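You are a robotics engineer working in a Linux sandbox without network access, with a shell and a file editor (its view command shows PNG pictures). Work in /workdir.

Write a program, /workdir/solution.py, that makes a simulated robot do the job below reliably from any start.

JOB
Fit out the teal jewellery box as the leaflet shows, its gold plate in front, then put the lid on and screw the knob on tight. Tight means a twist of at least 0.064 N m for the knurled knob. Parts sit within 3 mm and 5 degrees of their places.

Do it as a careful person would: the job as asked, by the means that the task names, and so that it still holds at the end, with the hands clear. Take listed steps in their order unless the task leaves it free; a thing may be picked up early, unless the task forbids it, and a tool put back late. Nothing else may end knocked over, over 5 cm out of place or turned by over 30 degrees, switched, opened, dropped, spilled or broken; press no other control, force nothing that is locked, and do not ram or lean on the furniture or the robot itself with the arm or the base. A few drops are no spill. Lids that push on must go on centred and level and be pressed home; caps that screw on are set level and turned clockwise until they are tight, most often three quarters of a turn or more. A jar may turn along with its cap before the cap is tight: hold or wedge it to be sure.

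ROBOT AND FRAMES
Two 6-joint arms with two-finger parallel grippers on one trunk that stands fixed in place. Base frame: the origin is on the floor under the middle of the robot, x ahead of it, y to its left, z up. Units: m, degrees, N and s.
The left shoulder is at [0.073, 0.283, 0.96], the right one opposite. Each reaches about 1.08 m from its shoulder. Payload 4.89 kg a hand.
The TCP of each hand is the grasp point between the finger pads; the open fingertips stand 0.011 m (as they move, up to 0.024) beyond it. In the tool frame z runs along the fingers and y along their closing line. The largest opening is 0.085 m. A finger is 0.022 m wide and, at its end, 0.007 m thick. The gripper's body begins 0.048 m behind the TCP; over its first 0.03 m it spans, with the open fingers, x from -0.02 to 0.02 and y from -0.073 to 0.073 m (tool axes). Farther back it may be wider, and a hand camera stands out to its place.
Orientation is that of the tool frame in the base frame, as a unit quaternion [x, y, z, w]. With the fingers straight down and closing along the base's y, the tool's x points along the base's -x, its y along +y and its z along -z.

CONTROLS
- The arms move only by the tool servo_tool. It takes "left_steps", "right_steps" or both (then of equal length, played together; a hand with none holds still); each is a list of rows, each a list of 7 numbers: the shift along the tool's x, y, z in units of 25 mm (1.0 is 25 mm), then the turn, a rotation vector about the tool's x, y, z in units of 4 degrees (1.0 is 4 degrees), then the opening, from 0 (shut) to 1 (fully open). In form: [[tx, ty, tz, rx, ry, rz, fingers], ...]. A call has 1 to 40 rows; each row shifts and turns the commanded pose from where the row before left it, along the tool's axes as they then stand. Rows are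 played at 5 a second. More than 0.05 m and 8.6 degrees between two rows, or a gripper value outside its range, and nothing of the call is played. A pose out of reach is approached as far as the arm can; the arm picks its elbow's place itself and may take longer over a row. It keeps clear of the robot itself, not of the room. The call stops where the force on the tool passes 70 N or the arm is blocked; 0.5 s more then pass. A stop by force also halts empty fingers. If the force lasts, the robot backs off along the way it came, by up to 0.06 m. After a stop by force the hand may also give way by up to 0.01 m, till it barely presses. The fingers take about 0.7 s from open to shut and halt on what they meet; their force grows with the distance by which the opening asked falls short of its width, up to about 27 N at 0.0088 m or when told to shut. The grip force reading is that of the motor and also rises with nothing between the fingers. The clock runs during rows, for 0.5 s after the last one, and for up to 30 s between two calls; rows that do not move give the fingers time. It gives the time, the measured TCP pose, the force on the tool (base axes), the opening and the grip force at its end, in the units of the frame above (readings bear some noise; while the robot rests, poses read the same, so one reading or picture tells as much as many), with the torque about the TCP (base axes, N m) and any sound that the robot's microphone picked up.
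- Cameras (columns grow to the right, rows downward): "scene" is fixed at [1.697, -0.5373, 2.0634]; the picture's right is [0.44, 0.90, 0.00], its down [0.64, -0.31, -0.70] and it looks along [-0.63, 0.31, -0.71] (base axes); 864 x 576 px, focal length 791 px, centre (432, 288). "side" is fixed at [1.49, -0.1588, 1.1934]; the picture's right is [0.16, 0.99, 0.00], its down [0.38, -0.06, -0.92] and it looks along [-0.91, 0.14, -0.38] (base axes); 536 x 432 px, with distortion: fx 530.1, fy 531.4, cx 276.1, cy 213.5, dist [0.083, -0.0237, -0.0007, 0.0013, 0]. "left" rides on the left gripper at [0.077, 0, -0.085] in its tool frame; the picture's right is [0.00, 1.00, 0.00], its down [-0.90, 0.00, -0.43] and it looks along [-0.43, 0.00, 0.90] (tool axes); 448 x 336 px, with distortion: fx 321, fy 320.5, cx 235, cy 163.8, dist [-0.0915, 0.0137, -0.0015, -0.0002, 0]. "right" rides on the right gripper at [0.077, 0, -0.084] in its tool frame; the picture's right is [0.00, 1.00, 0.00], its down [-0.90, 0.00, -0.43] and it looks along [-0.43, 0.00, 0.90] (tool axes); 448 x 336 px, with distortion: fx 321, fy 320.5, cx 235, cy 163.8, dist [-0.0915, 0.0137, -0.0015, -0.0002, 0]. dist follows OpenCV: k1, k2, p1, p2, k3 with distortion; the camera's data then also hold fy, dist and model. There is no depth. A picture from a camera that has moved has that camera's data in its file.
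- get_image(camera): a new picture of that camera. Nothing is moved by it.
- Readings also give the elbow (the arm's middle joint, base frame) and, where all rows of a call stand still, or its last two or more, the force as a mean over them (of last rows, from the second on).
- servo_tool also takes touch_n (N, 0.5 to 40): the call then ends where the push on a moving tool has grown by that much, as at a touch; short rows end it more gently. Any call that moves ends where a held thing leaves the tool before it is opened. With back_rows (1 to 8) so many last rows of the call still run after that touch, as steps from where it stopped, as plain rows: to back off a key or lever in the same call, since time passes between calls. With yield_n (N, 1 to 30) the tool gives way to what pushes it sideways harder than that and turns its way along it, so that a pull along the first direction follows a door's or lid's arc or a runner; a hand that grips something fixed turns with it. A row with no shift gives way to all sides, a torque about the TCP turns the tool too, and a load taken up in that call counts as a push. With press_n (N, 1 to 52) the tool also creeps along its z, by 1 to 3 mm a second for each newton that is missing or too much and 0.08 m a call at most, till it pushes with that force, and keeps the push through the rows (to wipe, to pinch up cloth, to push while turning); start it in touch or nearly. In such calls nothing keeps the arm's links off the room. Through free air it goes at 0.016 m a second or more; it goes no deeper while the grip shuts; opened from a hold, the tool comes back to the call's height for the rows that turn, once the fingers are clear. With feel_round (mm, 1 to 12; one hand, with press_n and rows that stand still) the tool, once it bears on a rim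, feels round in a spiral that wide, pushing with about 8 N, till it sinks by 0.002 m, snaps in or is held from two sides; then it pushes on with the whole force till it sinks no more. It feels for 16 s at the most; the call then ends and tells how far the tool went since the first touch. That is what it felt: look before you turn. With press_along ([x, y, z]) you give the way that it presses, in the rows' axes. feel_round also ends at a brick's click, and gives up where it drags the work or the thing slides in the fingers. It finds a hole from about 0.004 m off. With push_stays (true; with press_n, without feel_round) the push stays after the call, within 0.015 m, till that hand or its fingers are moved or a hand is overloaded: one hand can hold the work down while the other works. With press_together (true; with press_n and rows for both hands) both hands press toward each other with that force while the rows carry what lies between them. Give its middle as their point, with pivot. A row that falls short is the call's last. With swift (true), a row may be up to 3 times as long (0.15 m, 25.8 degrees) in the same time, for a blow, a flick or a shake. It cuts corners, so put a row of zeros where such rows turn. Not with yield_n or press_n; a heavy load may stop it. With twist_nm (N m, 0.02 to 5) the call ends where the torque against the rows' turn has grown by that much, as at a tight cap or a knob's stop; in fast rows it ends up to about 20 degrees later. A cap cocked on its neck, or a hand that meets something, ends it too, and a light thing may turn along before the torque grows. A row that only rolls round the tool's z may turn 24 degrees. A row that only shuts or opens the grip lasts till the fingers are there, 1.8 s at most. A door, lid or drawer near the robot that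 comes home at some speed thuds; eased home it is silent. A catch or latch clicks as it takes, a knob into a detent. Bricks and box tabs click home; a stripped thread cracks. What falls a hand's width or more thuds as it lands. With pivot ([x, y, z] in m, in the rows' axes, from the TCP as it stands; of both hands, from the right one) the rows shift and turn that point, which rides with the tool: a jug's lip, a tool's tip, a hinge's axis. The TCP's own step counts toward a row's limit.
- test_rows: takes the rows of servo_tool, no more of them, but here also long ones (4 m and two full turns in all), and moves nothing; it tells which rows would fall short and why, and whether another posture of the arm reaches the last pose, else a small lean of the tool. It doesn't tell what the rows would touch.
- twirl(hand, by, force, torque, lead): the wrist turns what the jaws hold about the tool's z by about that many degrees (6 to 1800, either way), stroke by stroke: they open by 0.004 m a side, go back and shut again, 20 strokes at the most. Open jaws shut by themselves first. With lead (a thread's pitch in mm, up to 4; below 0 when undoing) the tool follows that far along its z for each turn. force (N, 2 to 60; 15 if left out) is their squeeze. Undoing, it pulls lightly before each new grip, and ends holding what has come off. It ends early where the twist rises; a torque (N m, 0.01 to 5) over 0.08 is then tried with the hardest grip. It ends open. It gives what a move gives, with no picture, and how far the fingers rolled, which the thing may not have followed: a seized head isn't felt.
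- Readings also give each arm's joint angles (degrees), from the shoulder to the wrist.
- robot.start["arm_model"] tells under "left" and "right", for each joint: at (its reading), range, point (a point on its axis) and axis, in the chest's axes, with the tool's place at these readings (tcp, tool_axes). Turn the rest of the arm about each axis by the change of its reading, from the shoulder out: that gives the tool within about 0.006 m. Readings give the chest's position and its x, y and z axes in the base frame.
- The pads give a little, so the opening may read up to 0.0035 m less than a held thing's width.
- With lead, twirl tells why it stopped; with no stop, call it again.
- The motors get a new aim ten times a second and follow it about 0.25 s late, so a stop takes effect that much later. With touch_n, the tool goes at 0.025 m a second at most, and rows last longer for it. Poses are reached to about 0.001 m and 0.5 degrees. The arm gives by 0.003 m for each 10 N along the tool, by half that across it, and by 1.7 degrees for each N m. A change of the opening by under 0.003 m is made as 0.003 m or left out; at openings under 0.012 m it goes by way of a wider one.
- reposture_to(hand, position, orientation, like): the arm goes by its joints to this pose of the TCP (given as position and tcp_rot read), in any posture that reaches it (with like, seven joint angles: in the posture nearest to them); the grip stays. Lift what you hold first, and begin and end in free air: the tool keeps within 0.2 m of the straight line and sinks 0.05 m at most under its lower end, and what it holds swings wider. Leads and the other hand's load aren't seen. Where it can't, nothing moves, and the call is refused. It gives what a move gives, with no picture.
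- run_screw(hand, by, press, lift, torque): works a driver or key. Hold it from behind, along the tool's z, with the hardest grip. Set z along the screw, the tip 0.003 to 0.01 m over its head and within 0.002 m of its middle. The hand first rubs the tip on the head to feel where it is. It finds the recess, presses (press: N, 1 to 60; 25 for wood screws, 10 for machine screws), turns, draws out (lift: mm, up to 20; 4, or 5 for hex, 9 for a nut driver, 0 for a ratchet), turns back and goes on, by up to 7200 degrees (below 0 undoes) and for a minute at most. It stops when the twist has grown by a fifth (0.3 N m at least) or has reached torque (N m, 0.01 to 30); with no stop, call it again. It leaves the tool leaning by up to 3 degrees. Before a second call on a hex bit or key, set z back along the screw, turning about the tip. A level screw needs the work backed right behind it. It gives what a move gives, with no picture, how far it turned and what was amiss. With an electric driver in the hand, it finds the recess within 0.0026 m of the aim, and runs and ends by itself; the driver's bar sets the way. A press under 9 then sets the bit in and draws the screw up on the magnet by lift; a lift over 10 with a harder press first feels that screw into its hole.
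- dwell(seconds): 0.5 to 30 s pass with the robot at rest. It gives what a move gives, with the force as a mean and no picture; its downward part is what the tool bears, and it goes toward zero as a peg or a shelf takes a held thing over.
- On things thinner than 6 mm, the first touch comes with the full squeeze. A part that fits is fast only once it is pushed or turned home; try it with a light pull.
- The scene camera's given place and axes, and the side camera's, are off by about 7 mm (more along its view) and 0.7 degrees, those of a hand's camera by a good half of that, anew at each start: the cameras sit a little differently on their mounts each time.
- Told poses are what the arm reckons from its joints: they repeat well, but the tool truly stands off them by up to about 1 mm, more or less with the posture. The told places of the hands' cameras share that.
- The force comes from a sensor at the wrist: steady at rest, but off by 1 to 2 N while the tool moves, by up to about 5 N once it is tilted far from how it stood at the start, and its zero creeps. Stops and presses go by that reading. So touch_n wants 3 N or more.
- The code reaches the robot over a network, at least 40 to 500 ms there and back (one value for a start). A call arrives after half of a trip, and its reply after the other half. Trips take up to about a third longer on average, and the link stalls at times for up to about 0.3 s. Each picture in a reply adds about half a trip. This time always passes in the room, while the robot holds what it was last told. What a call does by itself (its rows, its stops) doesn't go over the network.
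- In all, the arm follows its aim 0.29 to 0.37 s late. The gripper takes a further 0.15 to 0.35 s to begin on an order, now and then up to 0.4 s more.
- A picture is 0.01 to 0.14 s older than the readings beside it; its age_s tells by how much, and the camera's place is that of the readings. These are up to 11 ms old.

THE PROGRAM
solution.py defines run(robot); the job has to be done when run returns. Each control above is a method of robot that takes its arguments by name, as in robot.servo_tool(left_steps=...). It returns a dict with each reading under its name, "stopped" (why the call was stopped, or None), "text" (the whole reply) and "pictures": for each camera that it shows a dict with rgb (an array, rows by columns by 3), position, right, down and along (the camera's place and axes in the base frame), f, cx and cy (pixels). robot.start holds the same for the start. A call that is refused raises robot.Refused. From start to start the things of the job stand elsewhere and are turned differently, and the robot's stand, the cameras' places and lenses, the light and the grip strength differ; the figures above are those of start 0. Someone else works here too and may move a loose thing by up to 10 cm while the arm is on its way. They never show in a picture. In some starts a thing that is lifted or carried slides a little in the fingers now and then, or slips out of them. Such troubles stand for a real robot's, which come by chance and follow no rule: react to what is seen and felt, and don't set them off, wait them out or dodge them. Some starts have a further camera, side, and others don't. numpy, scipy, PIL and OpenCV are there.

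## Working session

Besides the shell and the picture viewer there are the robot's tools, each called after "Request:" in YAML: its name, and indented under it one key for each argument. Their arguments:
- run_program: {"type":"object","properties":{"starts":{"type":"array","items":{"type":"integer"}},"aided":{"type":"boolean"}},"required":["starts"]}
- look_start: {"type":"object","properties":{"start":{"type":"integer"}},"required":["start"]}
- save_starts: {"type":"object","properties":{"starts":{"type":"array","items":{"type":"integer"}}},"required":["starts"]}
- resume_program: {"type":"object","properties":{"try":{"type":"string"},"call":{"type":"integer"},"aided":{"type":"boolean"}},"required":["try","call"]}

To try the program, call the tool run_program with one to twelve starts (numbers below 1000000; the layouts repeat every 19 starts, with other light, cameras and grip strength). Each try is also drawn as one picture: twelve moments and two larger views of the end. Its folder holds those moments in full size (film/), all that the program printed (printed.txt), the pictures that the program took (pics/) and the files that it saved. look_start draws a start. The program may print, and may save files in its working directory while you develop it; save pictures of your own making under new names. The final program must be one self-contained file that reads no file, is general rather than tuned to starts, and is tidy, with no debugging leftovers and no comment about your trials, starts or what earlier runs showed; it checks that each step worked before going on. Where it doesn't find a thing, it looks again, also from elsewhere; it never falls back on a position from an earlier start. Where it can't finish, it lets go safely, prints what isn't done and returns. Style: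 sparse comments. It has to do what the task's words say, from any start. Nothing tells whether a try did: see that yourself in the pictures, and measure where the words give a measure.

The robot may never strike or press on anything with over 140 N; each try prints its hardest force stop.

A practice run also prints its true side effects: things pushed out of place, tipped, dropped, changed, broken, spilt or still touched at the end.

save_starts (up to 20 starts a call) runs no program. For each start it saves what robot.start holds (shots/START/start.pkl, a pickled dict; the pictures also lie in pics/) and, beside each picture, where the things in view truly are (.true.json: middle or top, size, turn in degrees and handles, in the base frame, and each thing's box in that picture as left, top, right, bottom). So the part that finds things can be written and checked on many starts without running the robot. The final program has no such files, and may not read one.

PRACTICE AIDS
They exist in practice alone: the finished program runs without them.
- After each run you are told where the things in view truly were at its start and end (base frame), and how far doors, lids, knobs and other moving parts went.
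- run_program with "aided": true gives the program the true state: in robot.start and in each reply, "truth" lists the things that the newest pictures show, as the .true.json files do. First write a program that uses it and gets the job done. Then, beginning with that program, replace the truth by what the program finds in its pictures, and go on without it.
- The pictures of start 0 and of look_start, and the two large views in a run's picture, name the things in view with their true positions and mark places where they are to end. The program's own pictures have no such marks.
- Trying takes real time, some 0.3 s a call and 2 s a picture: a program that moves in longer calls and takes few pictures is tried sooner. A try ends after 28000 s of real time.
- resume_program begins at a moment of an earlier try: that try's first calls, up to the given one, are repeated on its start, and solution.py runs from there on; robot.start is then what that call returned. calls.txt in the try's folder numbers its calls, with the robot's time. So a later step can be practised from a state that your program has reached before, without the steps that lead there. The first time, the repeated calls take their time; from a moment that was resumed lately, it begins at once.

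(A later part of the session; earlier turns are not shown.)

```bash
cd /workdir && cat src/a_core.py src/b_models.py
```

```text
"""Fits out the teal jewellery box, puts its lid on and screws the knob tight."""
import contextlib
import functools
import itertools

import cv2
import numpy as np
from numpy.linalg import inv
from scipy import ndimage
from scipy.spatial import ConvexHull
from scipy.spatial.transform import Rotation

MM = 0.001
UP = np.array([0.0, 0.0, 1.0])
DOWN = np.diag([-1.0, 1.0, -1.0])


# ---------------------------------------------------------------- poses

def pose(p=(0, 0, 0), R=None):
    T = np.eye(4)
    T[:3, 3] = p
    if R is not None:
        T[:3, :3] = R
    return T


def rot(vec):
    return cv2.Rodrigues(np.asarray(vec, float))[0]


def rot_vec(R):
    return Rotation.from_matrix(R).as_rotvec()


def rx(deg):
    return rot([np.radians(deg), 0, 0])


def ry(deg):
    return rot([0, np.radians(deg), 0])


def rz(deg):
    return rot([0, 0, np.radians(deg)])


def apply(T, points):
    return np.asarray(points) @ T[:3, :3].T + T[:3, 3]


def nudge(T, step):
    """T shifted and turned in its own axes."""
    return T @ pose(step[:3], rot(step[3:]))


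def raised(T, dz):
    return pose((0, 0, dz)) @ T


def yaw_of(T):
    return np.degrees(np.arctan2(T[1, 0], T[0, 0]))


def wrap(deg, period=360):
    return (deg + period / 2) % period - period / 2


def gap(A, B):
    """Distance and angle (degrees) between two poses."""
    D = inv(A) @ B
    return np.linalg.norm(D[:3, 3]), np.degrees(np.linalg.norm(rot_vec(D[:3, :3])))


# ---------------------------------------------------------------- the things, in mm about the middle of each foot

class Part:
    """A convex piece whose outline shows as a step in one colour channel, except behind other pieces."""

    def __init__(self, points, channel=None, contrast=0.2, behind=(), facing=None):
        self.points = np.asarray(points, float) * MM
        self.channel, self.contrast, self.behind, self.facing = channel, contrast, behind, facing


class Kind:
    """`core` are points that show `colour`; the thing looks the same after a turn by `period`."""

    def __init__(self, name, size, period, colour, core, model, blocks=None):
        self.name, self.period, self.colour, self.model = name, period, colour, model
        self.size = np.array(size, float) * MM
        self.core = np.array(core, float) * MM
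        self.corners = np.array(block(size[0], size[1], 0, size[2])) * MM
        self.blocks = bounds(blocks or [self.corners / MM])
        self.middle = UP * self.size[2] / 2
        self.skin = skin(np.vstack([part.points for part in model]))


def skin(points, spacing=8 * MM):
    """Evenly spread points on the convex hull of these."""
    faces = points[ConvexHull(points).simplices]
    weights = np.array([(i, j, 24 - i - j) for i in range(25) for j in range(25 - i)]) / 24
    dense = np.vstack([faces.reshape(-1, 3), (weights @ faces).reshape(-1, 3)])
    return dense[np.unique(np.round(dense / (spacing, spacing, spacing / 2) + 0.01), axis=0, return_index=True)[1]]


def block(length, width, low, high, x=0.0, y=0.0):
    return [(x + i * length / 2, y + j * width / 2, z)
            for i in (-1, 1) for j in (-1, 1) for z in sorted({low, high})]


def bounds(blocks):
    return np.array([(np.min(points, 0), np.max(points, 0)) for points in blocks]) * MM


def drum(radius, low, high):
    turn = np.linspace(0, 2 * np.pi, 32, endpoint=False)
    return [(radius * np.cos(a), radius * np.sin(a), z) for a in turn for z in sorted({low, high})]


def grid(xs, ys, zs):
    return list(itertools.product(xs, ys, zs))


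def walls(length, width, thick, low, high):
    return [piece for side in (-1, 1) for piece in (block(thick, width, low, high, x=side * (length - thick) / 2),
                                                    block(length, thick, low, high, y=side * (width - thick) / 2))]


def ring_pad_model():
    arc = np.linspace(0, np.pi, 9)
    pieces = [block(49, 49.6, 3, 30) + block(46, 46, 0, 0)]
    pieces += [[(x, y + 8 * np.cos(a), 30 + 7.2 * np.sin(a)) for x in (-24.5, 24.5) for a in arc]
               for y in (-16.8, 0, 16.8)]
    return [Part(piece, "pink", 0.25, [(j, 0.5) for j in range(4) if j != i]) for i, piece in enumerate(pieces)]


def pillow_model():
    turn = np.linspace(0, 2 * np.pi, 40, endpoint=False)
    across, up = (np.sign(v) * np.abs(v) ** 0.56 for v in (np.cos(turn), np.sin(turn)))
    return [Part([(end * x, (25 - less) * a, 18.5 + (18.9 - less) * b) for end in (-1, 1)
                  for x, less in ((24.8, 3.8), (20.8, 0)) for a, b in zip(across, up)], "grey", 0.15)]


def divider(name, length, notches, notch_span):
    ends = (-length / 2, length / 2)
    model = [Part(grid(ends, [2 * side], (0, 26)), "any", 0.1, facing=(0, side, 0)) for side in (-1, 1)]
    model += [Part(grid(ends, (-2, 2), [13 + 13 * side]), "any", 0.1, facing=(0, 0, side)) for side in (-1, 1)]
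    kind = Kind(name, (length, 4, 26), 180, "cream", grid(np.linspace(-0.43, 0.43, 8) * length, [0], (5, 21)), model)
    kind.ends = [Part(grid(ends, (-2, 2), [26]), "any", 0.1)]
    kind.notches = [Part(grid((x - 2.2, x + 2.2), [2 * side], notch_span), "any", 0.2, facing=(0, side, 0))
                    for x in notches for side in (-1, 1)]
    return kind


GROOVES, GROOVE_FLOOR = (-37, 0, 37), 8

BOX = Kind("box", (187, 131, 32), 180, "cream", grid((-60, 0, 60), (-58, 58), [32]), [
    Part(block(187, 131, 0, 19.2), "dark", behind=[(1, 2)]),
    Part(block(178.2, 122.1, 19.2, 31.9), "cream"),
    Part(block(163.9, 108, 32, 32), "dark", 0.1)],
    [block(187, 131, 0, 5)] + walls(187, 131, 11.5, 5, 19.2) + walls(178, 122, 7, 19.2, 32))
LID = Kind("lid", (187, 131, 33), 180, "teal", grid((-65, -40, 40, 65), (-35, 0, 35), [33]), [
    Part(block(186.3, 130.4, 0, 32.8), "dark"),
    Part(block(162.8, 107.6, 33, 33), "gold"),
    Part(block(158.6, 103.6, 33, 33), "plain")],
    [block(187, 131, 0, 33), block(20, 20, 33, 41), block(5, 5, 41, 47)])
RACK = Kind("divider rack", (130, 102, 18), 360, "brown", grid((-45, 0, 45), (-22, -15, 15, 22), [18]), [
    Part(block(129.7, 101.8, 0, 18), "dark", behind=[(1, 2)]),
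    Part(block(170, 4, 8, 34, y=37))],
    [block(130, 102, 0, 8)] + [block(130, w, 8, 18, y=s * y) for s in (-1, 1) for w, y in ((31, 18.5), (11, 45.5))])
LONG_DIVIDER = divider("long divider", 170, (-27.75, 27.75), (13, 25))
SHORT_DIVIDER = divider("short divider", 106, [0], (1, 13))
PAD_CORE = grid((-15, 0, 15), (-15, 0, 15), (9, 30))
RING_PAD = Kind("ring pad", (50, 50, 37), 180, "pink", PAD_CORE, ring_pad_model())
PILLOW = Kind("watch pillow", (50, 50, 37), 180, "grey", PAD_CORE, pillow_model())
EARRING_PAD = Kind("earring pad", (50, 50, 37), 90, "blue", PAD_CORE, [
    Part(block(49.5, 49.5, 3, 35.5) + block(47, 47, 0, 37), "blue", 0.25)])
KNOB = Kind("knob", (24.5, 24.5, 18), 1, "gold", grid((-6, 0, 6), (-6, 0, 6), (8, 14)), [
    Part(drum(12, 5.7, 17.8), "gold", 0.25, [(1, 0.5)]),
    Part(drum(8.5, 0, 5.7), "gold", 0.25, [(0, 0.5)])])
DIVIDERS = (LONG_DIVIDER, SHORT_DIVIDER)
PADS = (RING_PAD, PILLOW, EARRING_PAD)

PLATE = np.array(grid((-12, -6, 0, 6, 12), [-66], (8, 10, 12))) * MM
RIM, FLOOR, LEDGE, BOSS_TOP = 32 * MM, 5 * MM, 18.2 * MM, 42 * MM
CELL = 55.5 * MM
TABLE_GUESS = 0.74


class Solid:
    """Blocks, each given by its lowest and highest corner, at a pose."""

    def __init__(self, blocks, T):
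        self.blocks, self.pose = blocks, T

    @property
    def corners(self):
        return apply(self.pose, [corner for low, high in self.blocks for corner in grid(*zip(low, high))])

    def distance(self, points):
        local = apply(inv(self.pose), points)[..., None, :]
        outside = np.maximum(self.blocks[:, 0] - local, local - self.blocks[:, 1])
        return (np.linalg.norm(np.maximum(outside, 0), axis=-1) + np.minimum(outside.max(-1), 0)).min(-1)

    def hides(self, eye, points):
        origin = apply(inv(self.pose), eye)
        rays = apply(inv(self.pose), points) - origin + 1e-9
        limit = 1 - 6 * MM / np.linalg.norm(rays, axis=-1)
        hit = np.zeros(len(rays), bool)
        for low, high in self.blocks:
            a, b = (low - 1.2 * MM - origin) / rays, (high + 1.2 * MM - origin) / rays
            enter, leave = np.minimum(a, b).max(1), np.maximum(a, b).min(1)
            hit |= (enter < np.minimum(leave, limit)) & (leave > 0)
        return hit


class Thing(Solid):
    def __init__(self, kind, T):
        super().__init__(kind.blocks, T)
        self.kind = kind

    @property
    def centre(self):
        return apply(self.pose, self.kind.middle)

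    @property
    def top(self):
        return apply(self.pose, UP * self.blocks[:, 1, 2].max())


def clearance(solids, points):
    return np.min([solid.distance(points) for solid in solids], axis=0)
```

```bash
cd /workdir && cat src/c_vision.py
```

```text
# ---------------------------------------------------------------- pictures

CHANNELS = {
    "light": (1 / 3, 1 / 3, 1 / 3),
    "dark": (-1 / 3, -1 / 3, -1 / 3),
    "cream": (1.0, 1.0, -2.0),
    "pink": (1.0, -1.0, 0.0),
    "blue": (-1.0, 0.0, 1.0),
    "gold": (1.0, 0.0, -1.0),
    "plain": (-1.0, 0.0, 1.0),
    "grey": (-1.3, -0.3, 0.9),
}
COLOURS = {  # hue, saturation and value, as a share of the table's brightness
    "pink": ((315, 358), (0.35, 1), (0.08, 9)),
    "blue": ((205, 245), (0.4, 1), (0.08, 9)),
    "teal": ((140, 205), (0.12, 1), (0.03, 0.9)),
    "gold": ((27, 58), (0.3, 1), (0.2, 9)),
    "cream": ((28, 70), (0.08, 0.62), (0.2, 9)),
    "brown": ((5, 33), (0.3, 1), (0.06, 0.8)),
    "grey": ((0, 360), (0, 0.3), (0.08, 0.9)),
}


class Camera:
    """What is learnt about a camera: its error on the mount and its colour cast."""

    def __init__(self):
        self.error = np.zeros(6)
        self.white = None


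class View:
    def __init__(self, picture, camera, blind=()):
        self.camera = camera
        self.blind = list(blind)
        axes = np.column_stack([picture[k] for k in ("right", "down", "along")])
        self.told = pose(picture["position"], Rotation.from_matrix(axes).as_matrix())
        self.f = np.array([picture["f"], picture.get("fy", picture["f"])], float)
        self.c = np.array([picture["cx"], picture["cy"]], float)
        self.dist = np.array(picture.get("dist", np.zeros(5)), float)
        self.raw = np.asarray(picture["rgb"], np.float32)
        self.size = np.array(self.raw.shape[1::-1])
        self.balance()

    def balance(self):
        white = self.table_colour() if self.camera.white is None else self.camera.white
        self.rgb = self.raw / white.astype(np.float32)
        self._layers = {}

    def table_colour(self):
        pixels = cv2.blur(self.raw, (5, 5))[::4, ::4].reshape(-1, 3)
        level = pixels.sum(1)
        low, high = np.percentile(level, [75, 95])
        return np.median(pixels[(level >= low) & (level <= high)], axis=0)

    @property
    def pose(self):
        return nudge(self.told, self.camera.error)

    @property
    def eye(self):
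        return self.pose[:3, 3]

    def channel(self, name):
        """One of CHANNELS, or as "any" both brightness and yellowness, for edges of either sign."""
        if name not in self._layers:
            if name == "any":
                mix = np.array([(1 / 3, 1 / 3, 1 / 3), (0.6, 0.6, -1.2)], np.float32)
                self._layers[name] = np.log(self.rgb + 0.15) @ mix.T
            else:
                self._layers[name] = self.rgb @ np.array(CHANNELS[name], np.float32)
        return self._layers[name]

    def mask(self, colour):
        if (colour,) not in self._layers:
            hsv = cv2.cvtColor(cv2.GaussianBlur(self.rgb, (0, 0), 0.8), cv2.COLOR_RGB2HSV)
            low, high = np.array(COLOURS[colour]).T
            mask = ((hsv >= low) & (hsv <= high)).all(2)
            if colour == "grey":
                light = self.channel("light")
                width = int(0.085 * self.f[0] / max(self.pose[2, 3] - TABLE_GUESS, 0.1))
                around = cv2.morphologyEx(cv2.blur(light, (5, 5)), cv2.MORPH_CLOSE, np.ones((width, width)))
                mask &= (light < 0.75 * around) & (cv2.blur(self.channel("blue"), (5, 5)) > -0.025)
            self._layers[colour,] = mask.astype(np.float32)
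        return self._layers[colour,]

    def edges(self):
        """For each of twelve directions, a map of the edges that run that way."""
        if "edges" not in self._layers:
            image = cv2.GaussianBlur(self.channel("any"), (0, 0), 1.0)
            down, right = np.gradient(image, axis=(0, 1))
            across = [np.linalg.norm(down * np.cos(a) - right * np.sin(a), axis=2) for a in np.arange(12) * np.pi / 12]
            maps = [np.clip((across[k] - 2 * across[k - 6]) / 0.03, 0, 1).astype(np.float32) for k in range(12)]
            self._layers["edges"] = np.array([cv2.GaussianBlur(cv2.dilate(m, None), (0, 0), 1.0) for m in maps])
        return self._layers["edges"]

    def edge_at(self, points, headings):
        """How well an edge shows at each point, running that way; and whether the point is in the picture."""
        uv = self.project(points)
        run = self.project(points + 0.002 * headings) - uv
        turn = np.round(np.arctan2(run[..., 1], run[..., 0]) * 12 / np.pi).astype(int) % 12
        u, v = np.moveaxis(np.clip(np.round(uv), 0, self.size - 1).astype(int), -1, 0)
        inside = self.frames(uv)
        return self.edges()[turn, v, u] * inside, inside

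    def shows(self, colour, points, hidden=()):
        """For those of the points that are in sight, whether they have that colour."""
        points = points[self.sees(points, hidden)]
        return sample(self.mask(colour), self.project(points)) if len(points) else np.zeros(0)

    def flat(self, points, at=None):
        q = apply(inv(self.pose if at is None else at), points)
        return q[..., :2] / np.maximum(q[..., 2:], 0.01)

    def bend(self, xy):
        k1, k2, p1, p2, k3 = self.dist[:5]
        x, y = xy[..., 0], xy[..., 1]
        r2 = x * x + y * y
        s = np.minimum(r2, 1.5)
        k = 1 + s * (k1 + s * (k2 + s * k3))
        u = x * k + 2 * p1 * x * y + p2 * (r2 + 2 * x * x)
        v = y * k + 2 * p2 * x * y + p1 * (r2 + 2 * y * y)
        return np.stack([u, v], -1) * self.f + self.c

    def project(self, points, at=None):
        return self.bend(self.flat(points, at))

    def on_plane(self, pixels, z):
        K = np.array([[self.f[0], 0, self.c[0]], [0, self.f[1], self.c[1]], [0, 0, 1]])
        xy = cv2.undistortPoints(np.reshape(pixels, (-1, 1, 2)).astype(float), K, self.dist)[:, 0]
        T = self.pose
        rays = np.column_stack([xy, np.ones(len(xy))]) @ T[:3, :3].T
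        return T[:3, 3] + rays * ((z - T[2, 3]) / np.minimum(rays[:, 2], -0.02))[..., None]

    def hull(self, points):
        xy = self.flat(points)
        return cv2.convexHull((xy * 1000).astype(np.float32), returnPoints=False)[:, 0], xy

    def covers(self, points, xy, margin):
        """Which of the flat picture points lie within `margin` pixels of that solid's outline or in it."""
        order, corners = self.hull(points)
        if len(order) < 3:
            return np.zeros(len(xy), bool)
        a = corners[order]
        d = np.roll(a, -1, 0) - a
        out = np.column_stack([d[:, 1], -d[:, 0]]) / (np.linalg.norm(d, axis=1)[:, None] + 1e-12)
        return (xy @ out.T - (a * out).sum(1)).max(1) * self.f[0] < margin

    def frames(self, uv):
        return ((uv > 3) & (uv < self.size - 4)).all(-1)

    def sees(self, points, hidden=()):
        ok = self.frames(self.project(points))
        for solid in (*self.blind, *hidden):
            ok[ok] = ~solid.hides(self.eye, points[ok])
        return ok


def sample(image, uv):
    uv = np.asarray(uv, np.float32)
    at = uv if uv.ndim == 3 else uv[None]
    values = cv2.remap(image, at[..., 0], at[..., 1], cv2.INTER_LINEAR, borderMode=cv2.BORDER_REPLICATE)
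    return values if uv.ndim == 3 else values[0]


class Marks:
    """Points on a model's outlines, each with the picture edge found nearest to it."""

    def __init__(self, view, model, T, reach, hidden=()):
        eye = apply(inv(T), view.eye)
        parts = [part for part in model if part.channel and (
            part.facing is None or (eye - part.points[0]) @ part.facing > 0.12 * np.linalg.norm(eye))]
        outlines = [self._outline(view, part, model, T) for part in parts] + [(np.zeros((0, 3)),) * 2]
        owner = np.repeat(np.arange(len(outlines)), [len(points) for points, _ in outlines])
        points, headings = (np.concatenate(column) for column in zip(*outlines))
        keep = view.sees(apply(T, points), hidden)
        self.view, self.points, owner = view, points[keep], owner[keep]
        self.uv = view.project(apply(T, self.points))
        tangent = view.project(apply(T, self.points + 0.01 * headings[keep])) - self.uv
        tangent /= np.linalg.norm(tangent, axis=1)[:, None] + 1e-12
        self.normal = np.column_stack([tangent[:, 1], -tangent[:, 0]])
        self.offset, self.strength = np.zeros((2, len(owner)))
        for index in np.unique(owner):
            own = owner == index
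            self.offset[own], self.strength[own] = self._search(parts[index], self.uv[own], self.normal[own], reach)
        self.target = self.uv + self.normal * self.offset[:, None]

    @staticmethod
    def _outline(view, part, model, T, spacing=5.0):
        order, xy = view.hull(apply(T, part.points))
        after = np.roll(order, -1)
        lengths = np.minimum(np.linalg.norm(xy[after] - xy[order], axis=1) * view.f[0], 1500) + 1e-9
        ends = np.cumsum(lengths)
        s = np.arange(spacing / 2, ends[-1], spacing)
        side = np.searchsorted(ends, s)
        headings = part.points[after[side]] - part.points[order[side]]
        points = part.points[after[side]] - headings * ((ends[side] - s) / lengths[side])[:, None]
        keep = np.ones(len(s), bool)
        for other, margin in part.behind:
            keep &= ~view.covers(apply(T, model[other].points), view.flat(apply(T, points)), margin)
        return points[keep], headings[keep]

    def _search(self, part, uv, normal, reach):
        steps = np.arange(-reach - 3, reach + 3.01, 0.5)
        line = uv[:, None] + normal[:, None] * steps[None, :, None]
        tangent = normal[:, None, ::-1] * (-1, 1)
        image = self.view.channel(part.channel)
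        profile = np.mean([sample(image, line + tangent * k) for k in (-2, -1, 0, 1, 2)], 0)
        slope = -6 * ndimage.gaussian_filter1d(profile, 1.5, axis=1, order=1, mode="nearest")
        if slope.ndim == 3:
            slope = np.linalg.norm(slope, axis=2)
        peak = (slope >= np.roll(slope, 1, 1)) & (slope > np.roll(slope, -1, 1)) & (np.abs(steps) <= reach)
        clear = np.minimum(slope, 2 * part.contrast) if part.channel == "any" else slope
        merit = np.where(peak, np.sqrt(np.maximum(clear, 0)) * (1 - 0.5 * np.abs(steps) / reach), 0)
        best = np.clip(merit.argmax(1), 1, len(steps) - 2)
        left, top, right = (slope[np.arange(len(best)), best + k] for k in (-1, 0, 1))
        offset = steps[best] + 0.25 * (left - right) / np.minimum(left - 2 * top + right, -1e-9)
        seen = merit.max(1) > 0
        return np.where(seen, offset, 0), np.where(seen, np.clip(top / part.contrast * 1.5 - 0.5, 0, 1), 0)

    def misses(self, T, at=None):
        return ((self.view.project(apply(T, self.points), at) - self.target) * self.normal).sum(1)

    def agreement(self, slack=1.5):
        return self.strength * np.exp(-0.5 * (self.offset / slack) ** 2)


def solve(misses, weights, start, scale, spread):
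    """Robust Gauss-Newton steps; `spread` is how far each unknown is expected to lie from zero."""
    x = np.array(start, float)
    for _ in range(3):
        r = misses(x)
        J = np.column_stack([(misses(x + e * 1e-5) - r) / 1e-5 for e in np.eye(len(x))])
        w = weights / (1 + (r / scale) ** 2) / scale ** 2
        prior = 1 / np.square(spread)
        x = x - np.linalg.solve(J.T @ (J * w[:, None]) + np.diag(prior), J.T @ (w * r) + prior * x)
    return x


def fit(views, model, T, freedom, reaches=(10, 6, 4, 2.5, 2.5), hidden=()):
    """Moves T till the model's outlines lie on the pictures' edges; gives it and the share that agrees."""
    spread = np.array(freedom, float)
    free = spread > 0
    step = np.zeros(6)

    def moved(x):
        step[free] = x
        return nudge(T, step)

    x = np.zeros(free.sum())
    for reach in reaches:
        marks = [Marks(view, model, moved(x), reach, hidden) for view in views]
        weights = np.concatenate([m.strength for m in marks])
        if weights.sum() < 6:
            return moved(x), 0.0
        x = solve(lambda y: np.concatenate([m.misses(moved(y)) for m in marks]),
                  weights / 4, x, reach / 4, spread[free])
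    return moved(x), agreement(views, model, moved(x), hidden)


def agreement(views, model, T, hidden=(), slack=1.5):
    votes = np.concatenate([Marks(view, model, T, 2 * slack, hidden).agreement(slack) for view in views])
    return votes.sum() / max(len(votes), 12)


ON_TABLE = (0.02, 0.02, 0.001, 0, 0, 0.5)
ANYWHERE = (0.01, 0.01, 0.01, 0.4, 0.4, 0.4)


def pattern(view, kind, T):
    """How well grooves, studs, rosette or bore lie where T has them; None if they face away."""
    def level(channel, points):
        return sample(view.channel(channel), view.project(apply(T, np.array(points) * MM)))

    eye = apply(inv(T), view.eye)
    facing = eye[2] / np.linalg.norm(eye)
    if kind is KNOB and abs(facing) > 0.4:
        z = 18 * (facing > 0)
        bore = np.clip(3 * (1 - level("light", drum(1, z, z)).mean() / np.median(level("light", drum(5.5, z, z)))), 0, 1)
        return 1 - bore if facing > 0 else bore
    if facing < 0.4:
        return None
    if kind is RING_PAD:
        along = (-16, -8, 0, 8, 16)
        crests = level("pink", grid(along, (-16.8, 0, 16.8), [37])).reshape(5, 3)
        grooves = level("pink", grid(along, (-10, -8.4, -6.8, 6.8, 8.4, 10), [33])).reshape(5, 2, 3).min(2)
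        return np.clip(4 * (1 - np.median(2 * grooves / (crests[:, 1:] + crests[:, :-1] + 1e-3))), 0, 1)
    if kind is EARRING_PAD:
        studs, plain = level("light", block(22, 22, 37, 37)), level("light", drum(5, 37, 37))
        paler = level("gold", block(22, 22, 37, 37)) - level("gold", drum(5, 37, 37)).mean()
        return np.clip(4 * np.median(paler + np.abs(studs - plain.mean())), 0, 1)
    if kind is LID:
        return np.clip(4 * (np.median(level("gold", drum(16, 34, 34))) - np.median(level("gold", drum(32, 33, 33)))), 0, 1)
    return 1.0


def likeness(views, kind, T, hidden=()):
    """From 0 to 1: outlines, colour and pattern together."""
    colour = [view.shows(kind.colour, apply(T, kind.core), hidden) for view in views]
    seeing = [view for view, points in zip(views, colour) if len(points) >= len(kind.core) / 3]
    if not seeing:
        return 0.0
    if kind in DIVIDERS:
        marks = [min(1, 1.5 * agreement(seeing, kind.notches, T, hidden))]
    else:
        marks = [mark for mark in (pattern(view, kind, T) for view in seeing) if mark is not None] or [0.5]
    return agreement(seeing, kind.model, T, hidden) * (0.4 + 0.6 * np.concatenate(colour).mean()) * (0.6 + 0.4 * np.mean(marks))


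def in_sight(view, kind, T):
    return view.sees(apply(T, kind.corners)).mean()


def patches(views, kind, middle, span, feet, count, known=()):
    """Places with a patch of the thing's colour and size, with its foot at one of those heights."""
    cell = 3 * MM
    offsets = np.arange(-span, span, cell)
    x, y = np.meshgrid(middle[0] + offsets, middle[1] + offsets)
    half = kind.size[:2] / 2
    reach = int(np.linalg.norm(half + 0.02) / cell)
    around = np.stack(np.meshgrid(*[np.arange(-reach, reach + 1) * cell] * 2), -1)
    answers, labels = [], []
    for foot in feet:
        points = np.column_stack([x.ravel(), y.ravel(), np.full(x.size, foot + 0.6 * kind.size[2])])
        votes, seen = np.zeros((2, *x.shape), np.float32)
        for view in views:
            ok = view.sees(points)
            for twin in known:
                ok &= ~view.covers(twin.corners, view.flat(points), 2) | (twin.kind is not kind)
            seen += ok.reshape(x.shape)
            votes += ok.reshape(x.shape) * sample(view.mask(kind.colour), view.project(points).reshape(*x.shape, 2))
        for yaw in np.arange(0, 180, 7.5) if half[0] > 0.04 else (0, 45):
            out = (np.abs(around @ rz(yaw)[:2, :2]) - half).max(-1)
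            inner, band = out < -min(cell, half[1] / 2), (out > cell) & (out < 5 * cell)
            shape = (inner / inner.sum() - 0.8 * band / band.sum()).astype(np.float32)
            answers.append(cv2.filter2D(votes / np.maximum(seen, min(len(views), 2)), -1, shape))
            labels.append((foot, yaw))
    best = np.max(answers, 0)
    found = []
    while len(found) < count and best.max() > 0.25:
        at = np.unravel_index(best.argmax(), best.shape)
        foot, yaw = labels[np.argmax([answer[at] for answer in answers])]
        found.append(pose((x[at], y[at], foot), rz(yaw)))
        best[np.hypot(x - x[at], y - y[at]) < 1.7 * half[1]] = 0
    return found


def best_fit(views, kind, starts, freedom, hidden=(), wide=9 * MM):
    """Fits the thing from each of these poses; gives the likeness and the pose of the best."""
    wide = max(wide * views[0].f[0] / np.linalg.norm(views[0].eye - starts[0][:3, 3]), 5)
    reaches = (wide, wide * 0.7, wide * 0.45, min(4, wide / 2), 2.5)
    tried = [fit(views, kind.model, T, freedom, reaches, hidden)[0] for T in starts]
    return max(((likeness(views, kind, T, hidden), T) for T in tried), key=lambda entry: entry[0])


def best_turn(views, kind, T, freedom=ON_TABLE):
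    large = kind.size[0] > 0.08
    starts = [T @ pose(R=rz(turn)) for turn in range(0, kind.period, 180 if large else 30)]
    return best_fit(views, kind, starts, freedom, wide=0.018 if large else 0.009)


def detect(view, kind, table, count=4, freedom=ON_TABLE):
    """Things of that kind that stand on the table, the likeliest first."""
    places = patches([view], kind, view.on_plane(view.c, table)[0], 0.5, [table], count)
    found = [best_turn([view], kind, T, freedom) for T in places]
    found = [(score, T) for score, T in found if score > 0.3 and in_sight(view, kind, T) >= 0.5]
    return sorted(found, key=lambda entry: -entry[0])


def turned(kind, T, R):
    """T with the thing turned about its middle, in its own axes."""
    return T @ pose(kind.middle - R @ kind.middle, R)


def distinct(ranked, count, alike):
    kept = []
    for entry in ranked:
        if len(kept) < count and not any(alike(entry, other) for other in kept):
            kept.append(entry)
    return kept


def room_under(kind, T, table, known):
    """How far the thing could sink before it meets the table or a known thing."""
    points = apply(T, kind.skin)
    sinks = np.arange(0, points[:, 2].min() - table, MM)
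    met = [sink for sink in sinks if clearance(known, points - sink * UP).min() < 0]
    return min(met, default=points[:, 2].min() - table)


def colour_guesses(views, kind, spot, table, known):
    """For each patch of the thing's colour, poses on each face and the tilted ones that keep best within the patch."""
    turns = Rotation.random(3000, random_state=1).as_matrix()
    for T in patches(views, kind, spot, 0.16, table + np.arange(0, 0.06, 0.007), 3, known):
        if kind is LID:
            yield [turned(kind, T, R) for R in (np.eye(3), rx(14), rx(-14), ry(14), ry(-14))]
            continue
        points = apply(T, kind.middle) + 0.95 * (kind.skin - kind.middle) @ turns.transpose(0, 2, 1)
        inside = sum(sample(cv2.GaussianBlur(view.mask(kind.colour), (0, 0), 3), view.project(points)).mean(1)
                     for view in views)
        ranked = list(T[:3, :3].T @ turns[np.argsort(-inside)[:300]])
        tilted = [turned(kind, T, R) for R in distinct(ranked, 8, lambda A, B: np.trace(A.T @ B) > 2.7)]
        faces = [rz(yaw) @ R for R in (np.eye(3), rx(90), ry(90)) for yaw in range(0, 180, 30)]
        level = [raised(turned(kind, T, R), 0.012) for R in faces]
        yield [raised(U, -room_under(kind, U, table, known)) for U in level[:6]]
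        yield [raised(U, -room_under(kind, U, table, known)) for U in level[6:]]
        yield tilted


def free_lines(views, spot, table, known):
    """Straight edges in space that several pictures agree on and that no known thing accounts for."""
    heights = table + np.arange(0, 0.076, 0.002)
    along = np.linspace(0.05, 0.95, 8)[:, None]
    lines = []
    for view in views:
        for layer in np.moveaxis(view.channel("any"), 2, 0):
            grey = np.clip(cv2.GaussianBlur(layer, (0, 0), 0.8) * 150 + 200 - 100 * (layer.mean() > 0), 0, 255)
            found = cv2.createLineSegmentDetector().detect(grey.astype(np.uint8))[0]
            for ends in () if found is None else found.reshape(-1, 2, 2):
                a, b = view.on_plane(ends, heights[:, None]).transpose(1, 0, 2)
                if np.linalg.norm(ends[1] - ends[0]) < 28 or np.linalg.norm((a[9] + b[9]) / 2 - spot) > 0.18:
                    continue
                run = (b[None] - a[:, None])[:, :, None]
                shown = [other.edge_at(a[:, None, None] + run * along, run) for other in views if other is not view]
                score = sum(edge.sum(-1) for edge, _ in shown) / np.maximum(sum(ok.sum(-1) for _, ok in shown), 12)
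                i, j = np.unravel_index(score.argmax(), score.shape)
                if score[i, j] > 0.5 and np.median(clearance(known, a[i] + run[i, j] * along)) > 2.2 * MM:
                    lines.append((score[i, j] * np.linalg.norm(run[i, j]) ** 0.5, a[i], b[j]))
    return [line[1:] for line in sorted(lines, key=lambda line: -line[0])[:60]]


def wire_score(views, kind, poses):
    """For many poses of a divider, the share of its visible edges that show."""
    half = kind.size[0] / 2
    rows = [((x, y, z), (1, 0, 0)) for x, y, z in grid(np.linspace(-0.96, 0.96, 14) * half, (-2 * MM, 2 * MM), (0, 0.026))]
    rows += [((x, y, z), (0, 0, 1)) for x, y, z in grid((-half, half), (-2 * MM, 2 * MM), (0.005, 0.011, 0.015, 0.021))]
    points, headings = np.array(rows).transpose(1, 0, 2)
    outward = np.sign(points - kind.middle) * (np.abs(points - kind.middle) > kind.size / 2 - 0.1 * MM)
    R = np.array(poses)[:, :3, :3].transpose(0, 2, 1)
    world = points @ R + np.array(poses)[:, None, :3, 3]
    total, count = 0, 0
    for view in views:
        visible = (((view.eye - world) @ R.transpose(0, 2, 1)) * outward).max(-1) > 0.02
        edge, inside = view.edge_at(world, headings @ R)
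        total, count = total + (edge * visible).sum(1), count + (inside * visible).sum(1)
    return total / np.maximum(count, 100)


def divider_guesses(views, kind, spot, table, known):
    """Poses of the divider that have one of its long edges on a line that was seen."""
    def possible(poses):
        cores = np.array([apply(T, kind.core) for T in poses])
        free = (np.minimum(clearance(known, cores), cores[..., 2] - table) > -1.5 * MM).all(1)
        scores = wire_score(views, kind, poses) * free
        return scores.max(), poses[scores.argmax()]

    found = []
    for a, b in free_lines(views, spot, table, known):
        run = (b - a) / np.linalg.norm(b - a)
        side = np.cross(UP, run) / np.linalg.norm(np.cross(UP, run))
        line = pose((a + b) / 2, np.column_stack([run, side, np.cross(run, side)]))
        slack = max(kind.size[0] - np.linalg.norm(b - a), 0) / 2 + 5 * MM
        _, T = possible([line @ pose((x, 0, 0), rx(roll)) @ pose((0, y, 0))
                         for x, roll, y in grid((-slack, 0, slack), range(0, 360, 10), (-2 * MM, 2 * MM))])
        shift = apply(inv(line), T[:3, 3])[0]
        found.append(possible([T @ pose((x - shift, 0, 0)) for x in np.arange(-slack, slack, 2 * MM)]))
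    ranked = [T for score, T in sorted(found, key=lambda entry: -entry[0]) if score > 0.3]
    for T in distinct(ranked, 6, lambda A, B: np.linalg.norm(apply(A, kind.middle) - apply(B, kind.middle)) < 3 * MM):
        yield [T]


def plausibility(kind, T, table, known):
    """Low where the thing would be inside something, float, or stand tilted with nothing to lean on."""
    core, skin = apply(T, kind.core), apply(T, kind.skin)
    if min(clearance(known, core).min(), core[:, 2].min() - table) < -2 * MM:
        return 0.0
    level = np.abs(T[2, :3]).max() > np.cos(np.radians(7))
    leans = clearance(known, skin).min() < 4 * MM
    stands = abs(skin[:, 2].min() - table) < 3 * MM
    return 1.0 if level and (leans or stands) else 0.92 if leans else 0.7


def recognise(views, kind, spot, table, known):
    """The likeness and the pose of a thing that may lie in any way near the spot."""
    wide = 3 * MM if kind in DIVIDERS else 18 * MM if kind is LID else 9 * MM
    flips = [np.eye(3), rx(180)] + [rz(90), rz(90) @ rx(180)] * (kind in PADS)
    shakes = [turn(angle) for turn in (rx, ry, rz) for angle in (-20, 20)]

    def rated(starts):
        score, T = best_fit(views, kind, starts, ANYWHERE, known, wide)
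        if score > 0.2 and kind is not LID:
            score, T = best_fit(views, kind, [turned(kind, T, R) for R in flips], ANYWHERE, known, 3 * MM)
        return score * plausibility(kind, T, table, known), T

    guesses = (divider_guesses if kind in DIVIDERS else colour_guesses)(views, kind, spot, table, known)
    best = max(map(rated, guesses), key=lambda entry: entry[0], default=(0.0, None))
    for _ in range(3):
        if 0.2 < best[0] < 0.75:
            best = max(best, rated([turned(kind, best[1], R) for R in shakes]), key=lambda entry: entry[0])
    return best


def calibrate(views, camera, T):
    """Finds the camera's error on its mount and the box's pose together, from pictures of the box."""
    spread = np.array([4 * MM, 4 * MM, 10 * MM, 0.01, 0.01, 0.01, 0.02, 0.02, 0.03, 0.1])

    def box(x):
        return nudge(T, [*x[6:9], 0, 0, x[9]])

    x = np.concatenate([camera.error, np.zeros(4)])
    for reach in (14, 10, 8, 6, 4, 3, 2.5, 2):
        marks = [Marks(view, BOX.model, box(x), reach) for view in views]
        x = solve(lambda y: np.concatenate([m.misses(box(y), nudge(m.view.told, y[:6])) for m in marks]),
                  np.concatenate([m.strength for m in marks]) / 4, x, reach / 4, spread)
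        camera.error = x[:6]
    return box(x), agreement(views, BOX.model, box(x))


def plate_in_front(views, T, hidden):
    """Above 0 if the gold plate is on the box's -y side, below 0 if on the other, None if neither is in sight."""
    votes = []
    for view, side in itertools.product(views, (1, -1)):
        points = apply(T, PLATE * (1, side, 1))
        sight = view.eye - points.mean(0)
        facing = -side * T[:3, 1] @ sight / np.linalg.norm(sight)
        if facing * view.f[0] / np.linalg.norm(sight) > 200:
            votes += list(side * (2 * view.shows("gold", points, hidden) - 1))
    return np.mean(votes) if len(votes) >= 10 else None
```

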